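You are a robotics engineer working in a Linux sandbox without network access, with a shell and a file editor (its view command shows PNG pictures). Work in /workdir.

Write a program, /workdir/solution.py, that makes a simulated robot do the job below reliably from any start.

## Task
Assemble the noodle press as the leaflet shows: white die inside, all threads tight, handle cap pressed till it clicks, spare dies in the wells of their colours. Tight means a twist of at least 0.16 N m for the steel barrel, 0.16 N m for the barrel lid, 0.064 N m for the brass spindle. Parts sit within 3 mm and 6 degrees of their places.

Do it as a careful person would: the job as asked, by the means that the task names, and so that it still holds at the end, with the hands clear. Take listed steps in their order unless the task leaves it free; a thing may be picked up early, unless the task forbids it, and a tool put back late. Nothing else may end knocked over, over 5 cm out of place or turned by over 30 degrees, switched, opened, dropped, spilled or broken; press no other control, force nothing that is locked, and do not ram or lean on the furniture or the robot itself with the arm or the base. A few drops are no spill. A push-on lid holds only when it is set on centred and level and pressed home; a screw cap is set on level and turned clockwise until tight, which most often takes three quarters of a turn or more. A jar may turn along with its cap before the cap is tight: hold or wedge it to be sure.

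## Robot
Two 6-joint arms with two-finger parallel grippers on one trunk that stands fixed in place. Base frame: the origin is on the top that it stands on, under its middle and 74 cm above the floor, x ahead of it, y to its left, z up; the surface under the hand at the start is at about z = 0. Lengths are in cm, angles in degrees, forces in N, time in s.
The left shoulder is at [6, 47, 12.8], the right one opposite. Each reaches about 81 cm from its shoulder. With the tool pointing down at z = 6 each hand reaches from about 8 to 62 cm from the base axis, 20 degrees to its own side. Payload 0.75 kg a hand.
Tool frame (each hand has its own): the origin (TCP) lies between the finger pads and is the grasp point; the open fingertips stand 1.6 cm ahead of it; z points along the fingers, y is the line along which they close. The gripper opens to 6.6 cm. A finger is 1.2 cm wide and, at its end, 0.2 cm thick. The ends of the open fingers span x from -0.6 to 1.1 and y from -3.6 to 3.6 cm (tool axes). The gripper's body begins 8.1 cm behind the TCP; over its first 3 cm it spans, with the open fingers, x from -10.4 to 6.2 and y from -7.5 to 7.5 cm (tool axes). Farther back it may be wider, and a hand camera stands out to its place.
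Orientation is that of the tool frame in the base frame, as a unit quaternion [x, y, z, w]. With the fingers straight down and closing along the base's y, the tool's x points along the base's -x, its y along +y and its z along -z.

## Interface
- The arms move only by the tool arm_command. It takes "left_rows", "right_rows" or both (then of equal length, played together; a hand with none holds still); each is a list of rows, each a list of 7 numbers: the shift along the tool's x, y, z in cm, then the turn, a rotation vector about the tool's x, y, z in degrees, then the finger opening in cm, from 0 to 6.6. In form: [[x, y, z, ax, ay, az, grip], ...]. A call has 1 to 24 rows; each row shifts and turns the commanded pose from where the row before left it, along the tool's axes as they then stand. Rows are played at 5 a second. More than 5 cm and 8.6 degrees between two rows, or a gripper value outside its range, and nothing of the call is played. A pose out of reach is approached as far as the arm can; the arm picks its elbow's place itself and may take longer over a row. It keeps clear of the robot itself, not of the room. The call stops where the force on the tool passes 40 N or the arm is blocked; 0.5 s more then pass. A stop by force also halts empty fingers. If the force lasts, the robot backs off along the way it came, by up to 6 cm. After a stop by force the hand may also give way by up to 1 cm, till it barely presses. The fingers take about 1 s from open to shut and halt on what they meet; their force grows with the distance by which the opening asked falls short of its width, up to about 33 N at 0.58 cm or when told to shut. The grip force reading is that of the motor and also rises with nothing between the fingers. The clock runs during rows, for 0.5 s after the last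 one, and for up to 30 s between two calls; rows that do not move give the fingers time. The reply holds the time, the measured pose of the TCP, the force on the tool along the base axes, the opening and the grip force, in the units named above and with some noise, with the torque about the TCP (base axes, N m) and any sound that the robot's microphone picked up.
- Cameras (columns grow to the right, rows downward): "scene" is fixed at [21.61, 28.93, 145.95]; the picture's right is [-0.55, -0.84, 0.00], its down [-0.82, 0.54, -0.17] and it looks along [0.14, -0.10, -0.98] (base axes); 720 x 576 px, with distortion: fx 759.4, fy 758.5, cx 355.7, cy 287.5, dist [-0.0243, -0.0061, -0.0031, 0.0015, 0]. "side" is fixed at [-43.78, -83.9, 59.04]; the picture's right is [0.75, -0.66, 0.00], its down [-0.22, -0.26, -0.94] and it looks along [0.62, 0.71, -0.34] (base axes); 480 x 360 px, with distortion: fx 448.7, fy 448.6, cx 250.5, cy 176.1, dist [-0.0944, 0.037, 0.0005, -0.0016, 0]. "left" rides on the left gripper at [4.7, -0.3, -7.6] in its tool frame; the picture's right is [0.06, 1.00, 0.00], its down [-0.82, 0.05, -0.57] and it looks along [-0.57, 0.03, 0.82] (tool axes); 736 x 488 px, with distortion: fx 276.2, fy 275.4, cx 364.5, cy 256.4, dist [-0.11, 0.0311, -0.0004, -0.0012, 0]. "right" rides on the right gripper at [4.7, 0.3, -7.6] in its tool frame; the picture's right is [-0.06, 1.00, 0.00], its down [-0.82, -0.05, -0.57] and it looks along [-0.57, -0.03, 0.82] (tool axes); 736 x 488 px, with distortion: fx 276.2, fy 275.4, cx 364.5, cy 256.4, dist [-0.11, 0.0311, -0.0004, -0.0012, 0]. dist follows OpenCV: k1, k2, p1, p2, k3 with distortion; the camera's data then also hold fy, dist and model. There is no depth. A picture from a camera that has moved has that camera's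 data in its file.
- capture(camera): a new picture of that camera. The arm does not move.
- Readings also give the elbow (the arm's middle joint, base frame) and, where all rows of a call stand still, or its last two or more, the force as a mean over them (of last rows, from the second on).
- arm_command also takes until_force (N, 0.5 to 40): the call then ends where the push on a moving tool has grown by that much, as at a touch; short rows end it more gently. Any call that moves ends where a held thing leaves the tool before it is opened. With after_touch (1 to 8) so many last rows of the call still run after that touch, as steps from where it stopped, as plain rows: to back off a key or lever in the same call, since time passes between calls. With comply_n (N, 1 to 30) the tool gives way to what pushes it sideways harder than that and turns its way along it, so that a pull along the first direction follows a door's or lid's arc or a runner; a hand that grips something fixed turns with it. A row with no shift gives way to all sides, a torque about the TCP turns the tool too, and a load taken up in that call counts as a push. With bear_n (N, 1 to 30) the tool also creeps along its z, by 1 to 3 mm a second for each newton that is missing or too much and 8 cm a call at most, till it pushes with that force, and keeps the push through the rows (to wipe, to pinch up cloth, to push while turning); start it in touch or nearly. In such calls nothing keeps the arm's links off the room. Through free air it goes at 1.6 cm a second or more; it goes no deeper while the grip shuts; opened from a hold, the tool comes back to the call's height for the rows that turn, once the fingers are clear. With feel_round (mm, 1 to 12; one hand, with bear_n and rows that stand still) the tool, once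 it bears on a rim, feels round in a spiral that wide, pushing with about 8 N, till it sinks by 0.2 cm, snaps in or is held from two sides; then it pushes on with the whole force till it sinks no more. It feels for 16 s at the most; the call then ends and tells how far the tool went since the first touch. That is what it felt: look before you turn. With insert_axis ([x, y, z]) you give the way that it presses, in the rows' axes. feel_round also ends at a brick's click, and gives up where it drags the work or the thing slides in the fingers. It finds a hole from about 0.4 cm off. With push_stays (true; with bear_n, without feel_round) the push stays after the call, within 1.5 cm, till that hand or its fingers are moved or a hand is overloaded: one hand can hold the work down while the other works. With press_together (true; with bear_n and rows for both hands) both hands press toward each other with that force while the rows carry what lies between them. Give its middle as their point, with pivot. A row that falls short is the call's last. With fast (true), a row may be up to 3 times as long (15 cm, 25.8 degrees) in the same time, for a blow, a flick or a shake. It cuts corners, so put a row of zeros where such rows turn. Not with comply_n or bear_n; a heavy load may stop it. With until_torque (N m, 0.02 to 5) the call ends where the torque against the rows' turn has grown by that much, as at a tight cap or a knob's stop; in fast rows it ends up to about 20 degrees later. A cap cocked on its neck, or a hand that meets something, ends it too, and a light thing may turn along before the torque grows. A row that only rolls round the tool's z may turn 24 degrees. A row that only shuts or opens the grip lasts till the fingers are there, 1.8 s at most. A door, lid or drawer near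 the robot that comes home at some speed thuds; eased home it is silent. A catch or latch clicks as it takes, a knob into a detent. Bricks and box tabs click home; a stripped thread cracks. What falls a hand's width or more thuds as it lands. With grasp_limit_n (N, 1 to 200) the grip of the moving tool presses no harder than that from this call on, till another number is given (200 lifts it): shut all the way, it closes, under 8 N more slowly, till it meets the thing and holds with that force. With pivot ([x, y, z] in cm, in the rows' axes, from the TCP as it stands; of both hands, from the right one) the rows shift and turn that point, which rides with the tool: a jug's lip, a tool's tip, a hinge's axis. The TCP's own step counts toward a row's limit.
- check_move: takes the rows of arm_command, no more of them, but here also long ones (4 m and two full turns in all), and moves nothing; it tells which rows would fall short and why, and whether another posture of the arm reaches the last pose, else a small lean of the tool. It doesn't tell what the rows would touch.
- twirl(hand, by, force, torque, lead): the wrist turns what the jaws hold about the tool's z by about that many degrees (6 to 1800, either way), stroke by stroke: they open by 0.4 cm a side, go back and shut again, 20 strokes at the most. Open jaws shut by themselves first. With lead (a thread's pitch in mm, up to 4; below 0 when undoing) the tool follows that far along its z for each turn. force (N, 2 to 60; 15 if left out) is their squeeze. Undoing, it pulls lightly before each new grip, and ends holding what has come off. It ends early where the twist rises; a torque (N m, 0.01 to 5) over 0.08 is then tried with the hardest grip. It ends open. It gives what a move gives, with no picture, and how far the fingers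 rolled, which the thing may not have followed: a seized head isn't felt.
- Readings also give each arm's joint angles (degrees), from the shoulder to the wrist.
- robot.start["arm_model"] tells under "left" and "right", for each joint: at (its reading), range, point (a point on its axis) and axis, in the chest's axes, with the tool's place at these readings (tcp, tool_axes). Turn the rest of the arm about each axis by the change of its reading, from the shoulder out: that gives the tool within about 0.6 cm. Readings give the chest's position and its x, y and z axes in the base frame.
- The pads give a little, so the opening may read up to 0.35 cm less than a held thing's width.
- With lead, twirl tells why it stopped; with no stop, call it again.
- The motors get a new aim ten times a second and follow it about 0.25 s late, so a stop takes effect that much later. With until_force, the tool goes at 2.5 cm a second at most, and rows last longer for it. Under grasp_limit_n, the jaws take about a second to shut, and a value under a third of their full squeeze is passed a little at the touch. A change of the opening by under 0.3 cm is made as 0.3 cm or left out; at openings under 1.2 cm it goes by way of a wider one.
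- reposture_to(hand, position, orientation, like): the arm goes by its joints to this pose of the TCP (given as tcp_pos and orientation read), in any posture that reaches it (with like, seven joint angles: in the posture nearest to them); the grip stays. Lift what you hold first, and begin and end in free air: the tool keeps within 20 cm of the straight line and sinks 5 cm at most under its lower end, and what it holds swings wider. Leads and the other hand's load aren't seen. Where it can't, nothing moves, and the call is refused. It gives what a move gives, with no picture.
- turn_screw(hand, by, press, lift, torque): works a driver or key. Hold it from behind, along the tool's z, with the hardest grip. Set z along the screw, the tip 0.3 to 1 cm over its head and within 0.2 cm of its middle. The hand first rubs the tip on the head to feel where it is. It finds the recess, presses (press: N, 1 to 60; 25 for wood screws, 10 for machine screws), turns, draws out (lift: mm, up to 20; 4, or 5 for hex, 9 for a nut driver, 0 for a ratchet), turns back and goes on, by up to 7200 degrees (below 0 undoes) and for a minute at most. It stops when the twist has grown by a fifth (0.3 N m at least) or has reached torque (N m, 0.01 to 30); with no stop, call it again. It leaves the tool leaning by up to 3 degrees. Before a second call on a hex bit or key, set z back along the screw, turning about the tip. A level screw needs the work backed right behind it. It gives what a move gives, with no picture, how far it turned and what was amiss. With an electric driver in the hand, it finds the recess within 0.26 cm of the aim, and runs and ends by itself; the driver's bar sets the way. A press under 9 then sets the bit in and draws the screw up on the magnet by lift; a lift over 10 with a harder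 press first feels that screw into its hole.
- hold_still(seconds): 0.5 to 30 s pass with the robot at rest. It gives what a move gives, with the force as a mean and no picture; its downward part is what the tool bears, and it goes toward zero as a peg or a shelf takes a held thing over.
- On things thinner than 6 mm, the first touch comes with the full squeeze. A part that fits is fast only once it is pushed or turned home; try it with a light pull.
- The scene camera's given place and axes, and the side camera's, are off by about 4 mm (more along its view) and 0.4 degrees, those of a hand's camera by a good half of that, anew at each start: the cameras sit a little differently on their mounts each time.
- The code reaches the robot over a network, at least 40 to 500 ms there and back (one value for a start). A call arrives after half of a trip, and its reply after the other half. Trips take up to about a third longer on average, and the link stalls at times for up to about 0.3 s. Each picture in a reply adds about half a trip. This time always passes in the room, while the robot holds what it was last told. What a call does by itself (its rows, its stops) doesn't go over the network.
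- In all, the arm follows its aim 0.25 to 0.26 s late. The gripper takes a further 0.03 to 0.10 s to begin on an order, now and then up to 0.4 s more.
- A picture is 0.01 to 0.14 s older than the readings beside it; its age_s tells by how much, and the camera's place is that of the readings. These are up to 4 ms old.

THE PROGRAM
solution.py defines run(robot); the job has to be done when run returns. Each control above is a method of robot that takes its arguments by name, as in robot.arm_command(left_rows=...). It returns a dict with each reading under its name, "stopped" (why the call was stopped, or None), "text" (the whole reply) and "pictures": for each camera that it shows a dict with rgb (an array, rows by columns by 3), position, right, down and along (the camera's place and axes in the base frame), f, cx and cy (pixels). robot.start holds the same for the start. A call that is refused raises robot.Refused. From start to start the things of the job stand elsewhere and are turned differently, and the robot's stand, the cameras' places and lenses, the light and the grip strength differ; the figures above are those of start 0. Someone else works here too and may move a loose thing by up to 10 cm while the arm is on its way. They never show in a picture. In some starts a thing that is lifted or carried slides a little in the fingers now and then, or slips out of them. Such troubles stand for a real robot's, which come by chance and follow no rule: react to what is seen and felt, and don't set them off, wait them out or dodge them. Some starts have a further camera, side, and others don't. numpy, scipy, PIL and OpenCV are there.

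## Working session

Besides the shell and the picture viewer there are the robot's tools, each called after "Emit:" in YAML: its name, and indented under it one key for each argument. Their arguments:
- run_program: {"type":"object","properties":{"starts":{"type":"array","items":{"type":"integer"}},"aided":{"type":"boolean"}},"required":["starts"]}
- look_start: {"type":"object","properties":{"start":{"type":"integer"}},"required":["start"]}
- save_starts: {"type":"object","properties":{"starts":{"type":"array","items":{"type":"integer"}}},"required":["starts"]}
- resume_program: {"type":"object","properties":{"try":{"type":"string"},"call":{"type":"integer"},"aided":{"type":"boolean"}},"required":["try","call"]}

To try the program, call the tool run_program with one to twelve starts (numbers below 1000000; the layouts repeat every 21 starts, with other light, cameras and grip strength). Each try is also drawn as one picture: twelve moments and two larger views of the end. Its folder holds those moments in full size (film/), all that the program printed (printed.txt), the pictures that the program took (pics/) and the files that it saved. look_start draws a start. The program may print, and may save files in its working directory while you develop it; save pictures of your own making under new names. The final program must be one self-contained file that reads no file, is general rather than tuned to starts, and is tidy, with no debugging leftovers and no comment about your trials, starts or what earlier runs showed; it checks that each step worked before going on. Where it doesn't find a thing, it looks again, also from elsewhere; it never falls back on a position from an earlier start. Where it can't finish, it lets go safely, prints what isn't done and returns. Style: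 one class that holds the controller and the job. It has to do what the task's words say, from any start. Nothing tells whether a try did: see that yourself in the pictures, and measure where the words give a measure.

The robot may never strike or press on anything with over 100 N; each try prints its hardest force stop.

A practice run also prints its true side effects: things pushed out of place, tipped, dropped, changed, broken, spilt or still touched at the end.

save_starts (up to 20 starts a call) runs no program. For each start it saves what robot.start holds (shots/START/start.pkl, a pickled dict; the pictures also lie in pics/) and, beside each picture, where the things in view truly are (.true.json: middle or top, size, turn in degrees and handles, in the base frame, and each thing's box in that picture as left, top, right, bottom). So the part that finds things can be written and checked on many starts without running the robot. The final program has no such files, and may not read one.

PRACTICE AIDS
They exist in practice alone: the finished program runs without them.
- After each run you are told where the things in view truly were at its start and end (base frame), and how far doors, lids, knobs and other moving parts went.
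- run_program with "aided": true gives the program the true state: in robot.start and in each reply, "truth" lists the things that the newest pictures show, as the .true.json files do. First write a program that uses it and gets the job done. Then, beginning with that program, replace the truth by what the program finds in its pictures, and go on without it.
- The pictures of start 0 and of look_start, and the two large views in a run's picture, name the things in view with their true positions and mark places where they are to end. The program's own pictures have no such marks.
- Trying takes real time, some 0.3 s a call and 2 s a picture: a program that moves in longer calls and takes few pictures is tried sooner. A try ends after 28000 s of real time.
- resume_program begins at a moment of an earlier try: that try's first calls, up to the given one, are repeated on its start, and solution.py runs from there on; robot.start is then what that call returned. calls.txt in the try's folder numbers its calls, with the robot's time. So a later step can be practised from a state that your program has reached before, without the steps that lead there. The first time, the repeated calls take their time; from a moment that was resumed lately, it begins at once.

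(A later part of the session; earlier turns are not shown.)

View /workdir/runs/036_start71/film.png

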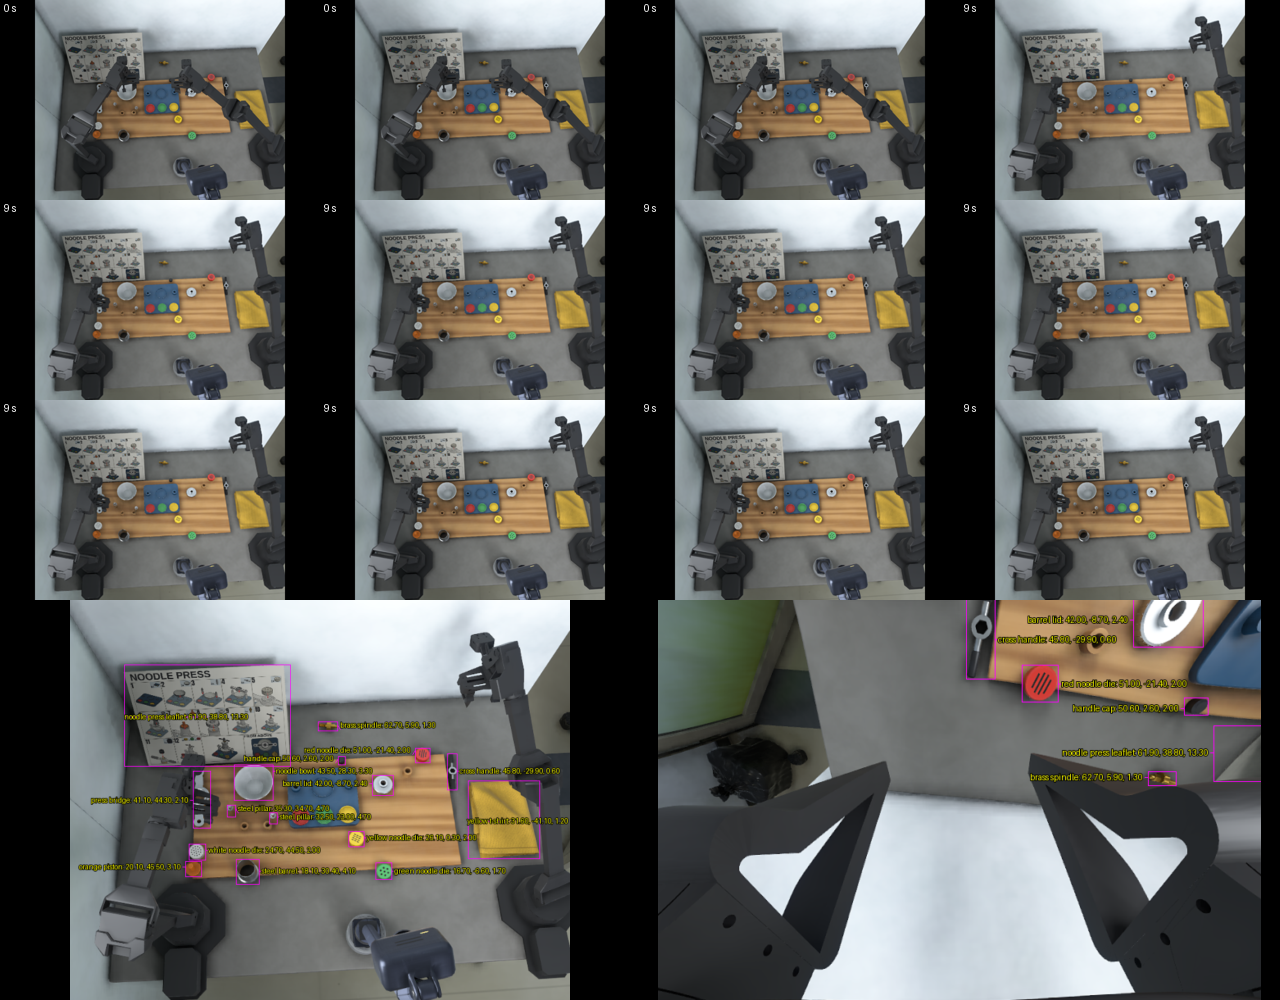

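```bash
cd /workdir; ls; wc -l src/*.py; cat src/g_control.py
```

```text
dev
out
pics
runs
shots
solution.py
src
start0
  281 src/a_geometry.py
   87 src/b_parts.py
  150 src/c_vision.py
  176 src/d_search.py
  105 src/e_arm.py
   72 src/f_grips.py
  466 src/g_control.py
  531 src/h_job.py
    4 src/i_run.py
 1872 total


class Failure(Exception):
    """A step did not come out as it should."""


class NoodlePress:
    """The controller of both arms, and the job."""

    def __init__(self, robot):
        self.robot = robot
        self.left, self.right = self.arms = [self.make_arm(side) for side in ('left', 'right')]
        self.foot, self.board = thing('foot'), thing('board')
        self.parts = [thing(kind, None, tint, carrier=carrier, place=place, rest=rest, depth=depth,
                            set_on=False, turned=0, done=False, tries=0)
                      for kind, tint, carrier, place, rest, depth in STEPS]
        self.things = [self.foot, self.board, *self.parts, *(thing('holder', None, 'wood') for _ in range(3))]
        for part in self.parts:
            part.carrier = self.named(part.carrier)
        self.room, self.unseen, self.sights, self.heard, self.at_hand = [], [ANYTHING], [], '', self.parts[0]

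    def named(self, name):
        return next(t for t in self.things if t.name == name)

    def other(self, arm):
        return self.right if arm is self.left else self.left

    def rest_of(self, *but):
        return [t for t in self.things if t.T is not None and not any(t is b for b in but)]

    # ------------------------------------------------------------ readings

    def make_arm(self, side):
        start = self.robot.start
        model = start['arm_model'][side]
        joints = np.array([*(model['point'][k] for k in (1, 3, 5)), model['tcp']])
        arm = Record(side=side, shoulder=np.round(joints[0] + start['chest position'], 1),
                     lengths=norm(np.diff(joints, axis=0)), offset=np.zeros(6), remount=np.zeros(6),
                     grip=OPEN, held=None, hold=None, parked=False)
        arm.root = shift(*arm.shoulder)
        arm.nominal = Record(root=arm.root, lengths=arm.lengths)
        self.read(arm, start)
        self.relax(arm)
        arm.lens = make_view(start['pictures'][side])
        arm.mount = inv(arm.aim) @ arm.lens.T
        arm.base = fixture('base', lathe([(0, 0), (11, 0), (11, 2.5), (6.5, 4), (6.5, 16), (0, 16)],
                                         shift(*arm.shoulder[:2])))
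        return arm

    @staticmethod
    def read(arm, reply):
        T = shift(*reply[arm.side + '_tcp_pos'])
        T[:3, :3] = Rotation.from_quat(reply[arm.side + '_orientation']).as_matrix()
        arm.q, arm.width = inverse(arm.nominal, T), reply[arm.side + '_width']
        arm.force, arm.torque = np.array(reply[arm.side + '_force']), np.array(reply[arm.side + '_torque'])

    @staticmethod
    def tool(arm):
        """The true pose of an arm's tool."""
        return forward(arm, arm.q + arm.offset)

    def call(self, arm, control, **arguments):
        reply = getattr(self.robot, control)(**arguments)
        for each in self.arms:
            self.read(each, reply)
        self.heard += str(reply.get('heard') or '')
        if arm.held:
            arm.held.T = self.tool(arm) @ arm.hold
        return reply

    # ------------------------------------------------------------ moving

    def send(self, arm, aims, **options):
        """Plays commanded poses, one a row; tells why the arm stopped, if it did."""
        rows, T = [], arm.aim
        for aim in aims:
            step = step_of(inv(T) @ aim)
            count = int(max(norm(step[:3]) / 4.8, norm(step[3:]) / 8.3)) + 1
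            for A in [between(T, aim, (k + 1) / count) for k in range(count)]:
                row = step_of(inv(T) @ A).round(2)      # the robot takes two decimals
                rows.append([*map(float, row), float(arm.grip)])
                T = T @ nudge(row)
        for k in range(0, len(rows), 24):
            reply = self.call(arm, 'arm_command', **{arm.side + '_rows': rows[k:k + 24]}, **options)
            if reply['stopped']:
                self.relax(arm)
                return reply['stopped']
        arm.aim = T
        return None

    @staticmethod
    def relax(arm):
        """After a stop, the arm is aimed at where it stands."""
        arm.aim, arm.moves = forward(arm.nominal, arm.q), 0

    def follow(self, arm, path, pace=2.6, rest=1, free=True, **options):
        """Runs along true joint angles at pace cm a row, leading each joint by its sag and friction.

        In free air, what the joints miss at the end corrects the reckoning of where the arm is aimed.
        """
        steps = step_of(inv(forward(arm, path[:-1])) @ forward(arm, path[1:]))
        way = np.r_[0, np.cumsum(np.maximum(norm(steps[:, :3]), norm(steps[:, 3:]) / 2.8) + 1e-9)]
        count = int(way[-1] / pace) + 1
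        shares = np.ones(count) if count < 3 else np.r_[0.5, np.ones(count - 1), 0.5, 0.15]
        marks = way[-1] * np.cumsum(shares) / shares.sum()
        aims, last, play = [], arm.q, np.zeros(6)
        for q in np.stack([np.interp(marks, way, angles) for angles in path.T], 1) - arm.offset:
            play, last = np.clip(play + (q - last) / 0.1, -1, 1), q
            aims.append(forward(arm.nominal, q + trail(q, play)))
        stop = self.send(arm, aims + rest * aims[-1:] + [forward(arm.nominal, q + trail(q, 0))], **options)
        if free and not stop:
            arm.moves += 1
            miss = np.clip(q - arm.q, -1, 1) * np.abs(play)
            arm.aim = forward(arm.nominal, inverse(arm.nominal, arm.aim) - max(1 / (arm.moves + 1), 0.15) * miss)
            error = step_of(inv(forward(arm.nominal, q)) @ forward(arm.nominal, arm.q))
            if norm(error[:3]) > 1.5 or norm(error[3:]) > 2.2:
                self.note('RESYNC', error)
                arm.aim, arm.moves = forward(arm.nominal, arm.q + trail(arm.q, 0)), 0
        return stop

    def slide(self, arm, T, pace=1.0, **options):
        """Moves the tool straight to T."""
        if bend(arm, T) < LOWEST[2] - 3:
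            raise Failure('the %s arm does not reach so far' % arm.side)
        return self.follow(arm, straight_line(arm, self.tool(arm), T), pace, **options)

    def settle(self, arm, T, within=0.05, tries=6):
        """Brings the tool to T in free air, closely in all but height."""
        for _ in range(tries):
            now = self.tool(arm)
            miss = (T - now)[:3, 3]
            if norm(miss[:2]) < within and abs(miss[2]) < 0.4 and norm(step_of(inv(now) @ T)[3:]) < 0.7:
                return
            if self.slide(arm, shift(z=-miss[2]) @ T if abs(miss[2]) < 0.4 else T, rest=2):
                raise Failure('the arm was stopped')

    def set_grip(self, arm, width):
        arm.grip = float(np.clip(width, 0, OPEN))
        self.send(arm, [arm.aim] * 2)

    # ------------------------------------------------------------ keeping clear

    def obstacles(self, arm, *but, other_arm=True):
        other = self.other(arm)
        elbow, wrist, tool = links(other, other.q + other.offset)
        fore = lathe([(0, 0), (5, 0), (5, other.lengths[1]), (0, other.lengths[1])], wrist @ shift(z=-other.lengths[1]))
        hand = lathe([(0, -22), (11, -22), (11, -6), (5, 2), (0, 2)], tool)
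        return [TABLE, POST, *self.room, *self.unseen, arm.base, other.base,
                *other_arm * [fixture('other arm', fore, hand)], *self.rest_of(arm.held, *but)]

    @staticmethod
    def clearance(arm, q, width, obstacles, load=None):
        """For each set of true joint angles, the room round hand, forearm and the points of a load.

        The robot keeps the hand, where it reads it, off the arm's own base, so that counts as well.
        """
        elbow, wrist, tool = links(arm, q)
        balls = hand_balls(width)
        read = apply(forward(arm.nominal, q - arm.offset), balls[:, :3]) - [*arm.shoulder[:2], 0]
        off_base = np.maximum(norm(read[..., :2]) - 11.7, read[..., 2] - 8.5) - balls[:, 3]
        if load is not None:
            balls = np.vstack([balls, np.c_[load, np.zeros(len(load))]])
        fore = np.linspace(elbow[:, :3, 3], wrist[:, :3, 3], 6, axis=1)
        points = np.concatenate([apply(tool, balls[:, :3]), fore], 1)
        return np.hstack([gaps(obstacles, points, 7) - np.r_[balls[:, 3], np.full(6, 4.5)], off_base]).min(1)

    @staticmethod
    def raised(arm, T, height, reach, swerve):
        """T at that height, swung toward the middle, and drawn in till the wrist is within reach of the shoulder."""
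        T = about(arm.shoulder, rz(-swerve * np.sign(arm.shoulder[1]))) @ shift(z=max(height - T[2, 3], 0)) @ T
        way = T[:3, 3] - arm.lengths[2] * T[:3, 2] - arm.shoulder
        beyond = norm(way[:2]) - np.sqrt(max(reach ** 2 - way[2] ** 2, 400))
        return shift(*-max(beyond, 0) * unit(way[:2])) @ T

    def route(self, arm, goal):
        """The lowest way to goal that keeps clear, as true joint angles, or None."""
        if not np.isfinite(strain(arm, goal)):
            return None
        start, obstacles = self.tool(arm), self.obstacles(arm)
        load = apply(arm.hold, corners(arm.held)) if arm.held else None
        width = max(arm.width, arm.grip)
        ends = self.clearance(arm, inverse(arm, np.array([start, goal])), width, obstacles, load)
        best = -1, None
        for swerve, height, reach in [(0, 0, 60), *product((0, 20, -20), (6, 9, 12, 16, 20, 24, 28), (59.5, 52, 44))]:
            stops = inverse(arm, np.array([start, *(self.raised(arm, T, height, reach, swerve) for T in (start, goal)), goal]))
            if height and not np.isfinite(strain(arm, forward(arm, stops[1:3]))).all():
                continue
            path = np.vstack([joint_line(a, b) for a, b in zip(stops, stops[1:])])
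            tips = forward(arm, path)[:, :3, 3]
            need = np.minimum(1.8, np.minimum(*(room - 0.15 + 0.3 * norm(tips - end)
                                                for room, end in zip(ends, tips[[0, -1]]))))
            spare = (self.clearance(arm, path, width, obstacles, load) - need).min()
            if spare >= 0:
                return path
            if spare > best[0]:
                best = spare, path
        return best[1]

    def reach(self, arm, goal):
        """Moves the tool to goal if there is a clear way; tells whether there was one."""
        path = self.route(arm, goal)
        stop = path is not None and self.follow(arm, path)
        if stop:
            raise Failure('the %s arm was %s' % (arm.side, stop))
        return path is not None

    def travel(self, arm, goal):
        if not self.reach(arm, goal):
            raise Failure('there is no clear way for the %s arm' % arm.side)

    def park(self, arm):
        way = -np.sign(arm.shoulder[1]) * 14
        self.travel(arm, shift(*arm.shoulder[:2], 20) @ rz(way) @ shift(23) @ DOWN)
        arm.parked = True

    def withdraw(self):
        for arm in self.arms:
            if not arm.parked:
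                self.park(arm)

    def use(self, arm):
        if not self.other(arm).parked:
            self.park(self.other(arm))
        arm.parked = False

    # ------------------------------------------------------------ looking

    @staticmethod
    def camera(arm, q):
        """The true pose of a hand's camera at the read joint angles q."""
        return forward(arm, q + arm.offset) @ arm.mount @ nudge(arm.remount)

    def look(self, arm):
        """A view from a hand's camera, with the fingers masked."""
        view = make_view(self.robot.capture(camera=arm.side)['pictures'][arm.side])
        view.q = arm.q = inverse(arm.nominal, view.T @ inv(arm.mount))
        view.T, view.arm = self.camera(arm, view.q), arm
        view.free = finger_mask(posed(view, arm.mount @ nudge(arm.remount)), arm.width)
        return view

    def outlooks(self, arm, target, distances, leans=(0, 15, 30, 45)):
        """Tool poses in reach and in free air whose camera has target in the open part of its picture."""
        turns = np.array([rz(a) @ ry(lean) @ rz(b) @ DOWN for lean in leans
                          for a in range(0, 360, 30 if lean else 360) for b in range(0, 360, 30)])
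        poses = np.vstack([shift(*target) @ turns @ shift(*-apply(arm.mount, d * unit(np.array([0, -0.42, 1]))))
                           for d in distances])
        poses = poses[strain(arm, poses) < 0.8]
        if len(poses):
            poses = poses[self.clearance(arm, inverse(arm, poses), OPEN, self.obstacles(arm)) > 2]
        return poses

    def inspect(self, arm, point, count, distances=(14, 17)):
        """Views of a point from unlike sides."""
        self.use(arm)
        poses, views = self.outlooks(arm, point, distances, (0, 15, 30)), []
        while len(poses) and len(views) < count:
            eyes = apply(poses, arm.mount[:3, 3])
            apart = np.min([np.full(len(eyes), 9), *(norm(eyes - view.T[:3, 3]) for view in views)], 0)
            k = (apart - norm(eyes - point) / 2 - 3 * strain(arm, poses) - tilt(poses @ DOWN) / 15
                 - norm(inverse(arm, poses) - arm.q) / 100).argmax()
            if self.reach(arm, poses[k]):
                views.append(self.look(arm))
            poses = np.delete(poses, k, 0)
        return views

    def overviews(self):
        """Views of the whole work place: from the fixed camera first, then from each hand held high."""
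        for _ in range(2):
            yield make_view(self.robot.capture(camera='scene')['pictures']['scene'])
        for arm in self.arms:
            yield from self.inspect(arm, np.r_[WORK_AREA.mean(0), 0], 4, [46])

    def find_foot_and_board(self):
        """From afar, the foot is the largest blue patch, with its wells to one side; the board is the wood round it."""
        grid = block((5, -50, 2), (75, 60, 2), CELL).reshape(351, 551, 3)
        for view in self.overviews():
            uv = pixels(view, grid)
            red, green, blue = sample(view.image, uv).transpose(2, 0, 1) * shown(view, uv)
            is_blue = (blue > 1.3 * red + 4) & (blue > green)
            plate, wood = (largest_patch(mask) for mask in (is_blue, (red > 1.15 * green) & (green > 1.2 * blue)))
            wells = cv2.erode(np.uint8(plate & ~is_blue), np.ones((7, 7))) > 0
            if plate.sum() * CELL ** 2 > 220 and wood.sum() * CELL ** 2 > 1800 and wells.any():
                break
        else:
            raise Failure('the foot and its board are not to be found')
        middle_of_plate = grid[plate].mean(0)
        foot = shift(*middle_of_plate[:2], 1.2) @ rz(heading(middle_of_plate - grid[wells].mean(0))) @ shift(2.9)
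        place, size, yaw = cv2.minAreaRect(np.float32(grid[wood][:, :2]))
        board = shift(*place) @ rz(wrap(yaw + 90 * (size[0] > size[1]), 180))
        for t, T in ((self.foot, foot), (self.board, board)):
            t.T = fit([posed(t, T)], [view], T, [2, 2, 1e-3, 1e-3, 1e-3, 10], blurs=(6, 4, 2.5, 1.5, 1)).motion @ T
        self.note('rough', plate.sum() * CELL ** 2, wood.sum() * CELL ** 2, size, step_of(self.foot.T), step_of(self.board.T))

    def sight_foot(self, arm):
        """Looks at the foot and adds what that tells about the arm to the calibration."""
        view = self.look(arm)
        if sum(s.arm is arm for s in self.sights) < 3:
            aim_view(view, [self.foot], 70)
        found = fit([self.foot], [view], view.T, [1.5, 1.5, 1.5, 4, 4, 4], blurs=(8, 5, 3, 2, 1.2, 0.8, 0.6))
        if found.score > 0.55 and found.count > 120:
            doubt = inv(found.information) + np.diag([0.03, 0.03, 0.03, 0.08, 0.08, 0.08]) ** 2
            self.sights.append(Record(arm=arm, view=view, q=view.q, weight=np.linalg.cholesky(inv(doubt)).T,
                                      seen=inv(view.T) @ found.motion @ self.foot.T))
            self.calibrate()

    def calibrate(self):
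        """Fits the joints' offsets, the cameras' mounts, the arms' bases and the foot's place to the sights of it."""
        spread = np.r_[2, 2, 5, np.tile(np.ravel(DOUBTS), 2)]

        def misfit(x):
            values = x * spread
            self.foot.T = self.rough_foot @ shift(*values[:2]) @ rz(values[2])
            for arm, (offset, remount, root) in zip(self.arms, values[3:].reshape(2, 3, 6)):
                arm.offset, arm.remount, arm.root = offset, remount, arm.nominal.root @ nudge(root)
            steps = step_of(np.array([inv(self.camera(s.arm, s.q)) @ self.foot.T @ inv(s.seen) for s in self.sights]))
            return np.r_[x, np.ravel([s.weight @ step for s, step in zip(self.sights, steps)])]
        self.fitted = least_squares(misfit, self.fitted, loss='soft_l1', f_scale=3, max_nfev=12).x
        misfit(self.fitted)

    def learn_arm(self, arm, wanted=9):
        """Looks at the foot from postures as unlike as they can be."""
        poses = self.outlooks(arm, apply(self.foot.T, [-3, 0, PLATE]), (21, 27))
        q = inverse(arm, poses) * [1.5, 1.5, 1, 1, 1, 0.4]
        distance = norm(q - q[strain(arm, poses).argmin()])
        chosen = [distance.argmin()]
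        while len(chosen) < min(wanted + 4, len(poses)):
            chosen.append(distance.argmax())
            distance = np.minimum(distance, norm(q - q[chosen[-1]]))
        order, rest = chosen[:1], chosen[1:wanted]
        while rest:
            order.append(min(rest, key=lambda k: norm(q[k] - q[order[-1]])))
            rest.remove(order[-1])
        for k in order + chosen[wanted:]:
            if self.reach(arm, poses[k]):
                self.sight_foot(arm)
            if sum(s.arm is arm for s in self.sights) >= wanted:
                return
        if sum(s.arm is arm for s in self.sights) < 5:
            raise Failure('the %s camera does not make out the foot' % arm.side)

    def survey(self, arm, points, views, distance=27, times=3, most=12):
        """Adds views from this hand till each of the points on its side has been seen so many times."""
        points = points[(points[:, 1] > self.foot.T[1, 3] - 5) == (arm is self.left)]
        if not len(points):
            return
        self.use(arm)
        targets = points[np.unique((points[:, :2] / 11).round(), axis=0, return_index=True)[1]]
        poses = np.vstack([self.outlooks(arm, target, [distance], (0, 20, 35))[::3] for target in targets])
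        if not len(poses):
            return
        lens = posed(arm.lens, arm.mount)
        lens.free = finger_mask(lens, OPEN)
        seen = np.array([worth(posed(lens, T @ arm.mount), points) for T in poses])
        need = times - sum((worth(view, points) for view in views), np.zeros(len(points)))
        q, chosen = inverse(arm, poses) * [1.5, 1.5, 1, 0.7, 0.7, 0.5], []
        while len(chosen) < most:
            gain = seen @ np.maximum(need, 0)
            for k in chosen:
                gain *= np.minimum(norm(poses[:, :3, 3] - poses[k, :3, 3]) / 8, 1)
            if gain.max() < 0.03 * len(points):
                break
            chosen.append(gain.argmax())
            need = need - seen[chosen[-1]]
        here = arm.q * [1.5, 1.5, 1, 0.7, 0.7, 0.5]
        while chosen:
            k = min(chosen, key=lambda k: norm(q[k] - here))
            chosen.remove(k)
            here = q[k]
            if self.reach(arm, poses[k]):
                views.append(self.look(arm))

    def ground(self, low, high):
        """Points all over the free table and board between two corners."""
        points = block((*low, 1.2), (*high, 1.2), 3.5)
        return points[gaps([POST, *self.room, self.left.base, self.right.base], points) > 1]

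    def search(self, parts, views, low, high, fallen=False):
        """Finds the parts in the views, each where it fits best; one that isn't found has no pose.

        A part that has fallen may lie in any way and, in a small area, on top of other things as well.
        """
        for part in parts:
            part.T = None
        perched = fallen and max(high - low) < 30
        top = max(centre(t)[2] + middle(t.kind) for t in self.rest_of()) if perched else 3
        views = [without(view, self.rest_of()) for view in views]
        volume = edge_volume(views, low - 3, high + 3, top + 6)
        free = gaps(self.room, volume.grid + [0, 0, 0.3], 1) > 0
        off_board = gaps([posed(self.board, shift(z=-30) @ self.board.T @ np.diag([1, 1, 50, 1]))], volume.grid)
        explained = [self.foot, self.board]
        for part in parts:
            known = self.rest_of()
            for t in known:
                if not any(t is e for e in explained):
                    explain(volume, t)
                    explained.append(t)
            levels = [(0, free & (off_board > -2)), (1.2, off_board < 2)]
            if part.kind == 'holder':
                levels = [(0.2, off_board < 0), (1.2, off_board < 0)]
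            if perched:
                reach = norm(corners(part) - [0, 0, middle(part.kind)]).max()
                levels += [(z, gaps(self.rest_of(self.board), volume.grid + [0, 0, z], reach) < reach)
                           for z in np.arange(1.6, top + LAYER, LAYER)]
            part.score = (0.42 if part.kind in ('pillar', 'spindle') else 0.5) + 0.06 * fallen
            turns = stances(part.kind, heading(self.board.T[:, 0]), fallen)
            for poses in candidates(volume, part.kind, turns, levels, 20 if fallen else 7):
                if has_tint(posed(part, poses[0]), best_views(views, centre(posed(part, poses[0]))), known):
                    for found in locate(part, poses, views, known):
                        if found.score > part.score and self.lies_well(posed(part, found.T), known):
                            part.score, part.T = found.score, found.T
                if part.score > 0.68:
                    break

    def lies_well(self, part, known):
        """Whether a part at its pose rests on something, and is not sunk into anything."""
        if part.kind == 'holder':
            return tilt(part.T) < 8 and gaps([t for t in known if t is not self.board], centre(part) + [[0, 0, 0.9]]) > 0.8
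        points = np.linspace(apply(part.T, corners(part)), centre(part), 4, endpoint=False).reshape(-1, 3)
        return -0.45 < gaps([TABLE, *known], points).min() < 0.55

    def get_bearings(self):
        """Calibrates both arms on the foot, and finds the board and all that lies about."""
        self.withdraw()
        self.find_foot_and_board()
        self.rough_foot, self.fitted = self.foot.T, np.zeros(39)
        self.room, views = surroundings(self.board.T), []
        round_board = self.board.T[:2, 3] + np.outer([-1, 1], [24, 43])
        for arm in self.arms:
            self.use(arm)
            self.learn_arm(arm)
            views += [s.view for s in self.sights if s.arm is arm]
            self.survey(arm, self.ground(*round_board), views)
        for view in views:
            view.T = self.camera(view.arm, view.q)
        T = shift(*(self.foot.T - self.rough_foot)[:2, 3]) @ self.board.T
        self.board.T = fit([posed(self.board, T)], views, T, [1, 1, 1e-3, 1e-3, 1e-3, 2], [self.foot],
                           (10, 6, 4, 2, 1)).motion @ T
        self.room = surroundings(self.board.T)
        self.search([t for kind in PLAINEST_FIRST for t in self.things if t.kind == kind], views, *round_board)
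        missing = [part for part in self.parts if part.T is None]
        if missing:
            for arm in (self.right, self.left):
                self.survey(arm, self.ground(*WORK_AREA), views)
            self.search(missing, views, *WORK_AREA)
        self.unseen, self.sights = [], []

    def find(self, part, near=None):
        """Looks for a part: round a point, if one is given, then everywhere, round the press, and everywhere from closer by."""
        press, on_press = self.foot.T[:3, 3], posed(part, shift(z=part.depth) @ self.seat(part))
        rounds = [] if near is None else [(near, 5, 20), (near, 14, 24)]
        part.T, self.unseen = None, [ANYTHING, on_press]
        for point, reach, distance in [*rounds, (press, 99, 27), (press, 14, 20), (press, 99, 22)]:
            (low, high), views = np.clip([point[:2] - reach, point[:2] + reach], *WORK_AREA), []
            if np.abs(centre(on_press) - point)[:2].max() < reach:
                views = self.inspect(self.left, centre(on_press), 4)
            for arm in sorted(self.arms, key=lambda arm: arm.parked):
                self.survey(arm, self.ground(low, high), views, distance)
            for fallen in (False, True):
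                self.search([part], views, low, high, fallen)
                self.note('find', part.name, len(views), part.score, part.T is not None and (centre(part), tilt(part.T)))
                if part.T is not None:
                    sunk = max(-gaps([TABLE, self.board], apply(part.T, corners(part))).min(), 0)
                    part.T, self.unseen = shift(z=sunk) @ part.T, []
                    return
        part.tries += 3
        raise Failure('the %s is not to be found' % part.name)
```

Emit:
save_starts:
  starts: [71,50,92,8,29,113,134,155]

```text
shots/71: start.pkl, pics/000_scene.true.json, pics/000_right.true.json, pics/000_left.true.json, pics/000_side.true.json
shots/50: start.pkl, pics/000_scene.true.json, pics/000_right.true.json, pics/000_left.true.json, pics/000_side.true.json
shots/92: start.pkl, pics/000_scene.true.json, pics/000_right.true.json, pics/000_left.true.json, pics/000_side.true.json
shots/8: start.pkl, pics/000_scene.true.json, pics/000_right.true.json, pics/000_left.true.json, pics/000_side.true.json
shots/29: start.pkl, pics/000_scene.true.json, pics/000_right.true.json, pics/000_left.true.json, pics/000_side.true.json
shots/113: start.pkl, pics/000_scene.true.json, pics/000_right.true.json, pics/000_left.true.json, pics/000_side.true.json
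shots/134: start.pkl, pics/000_scene.true.json, pics/000_right.true.json, pics/000_left.true.json, pics/000_side.true.json
shots/155: start.pkl, pics/000_scene.true.json, pics/000_right.true.json, pics/000_left.true.json, pics/000_side.true.json
```

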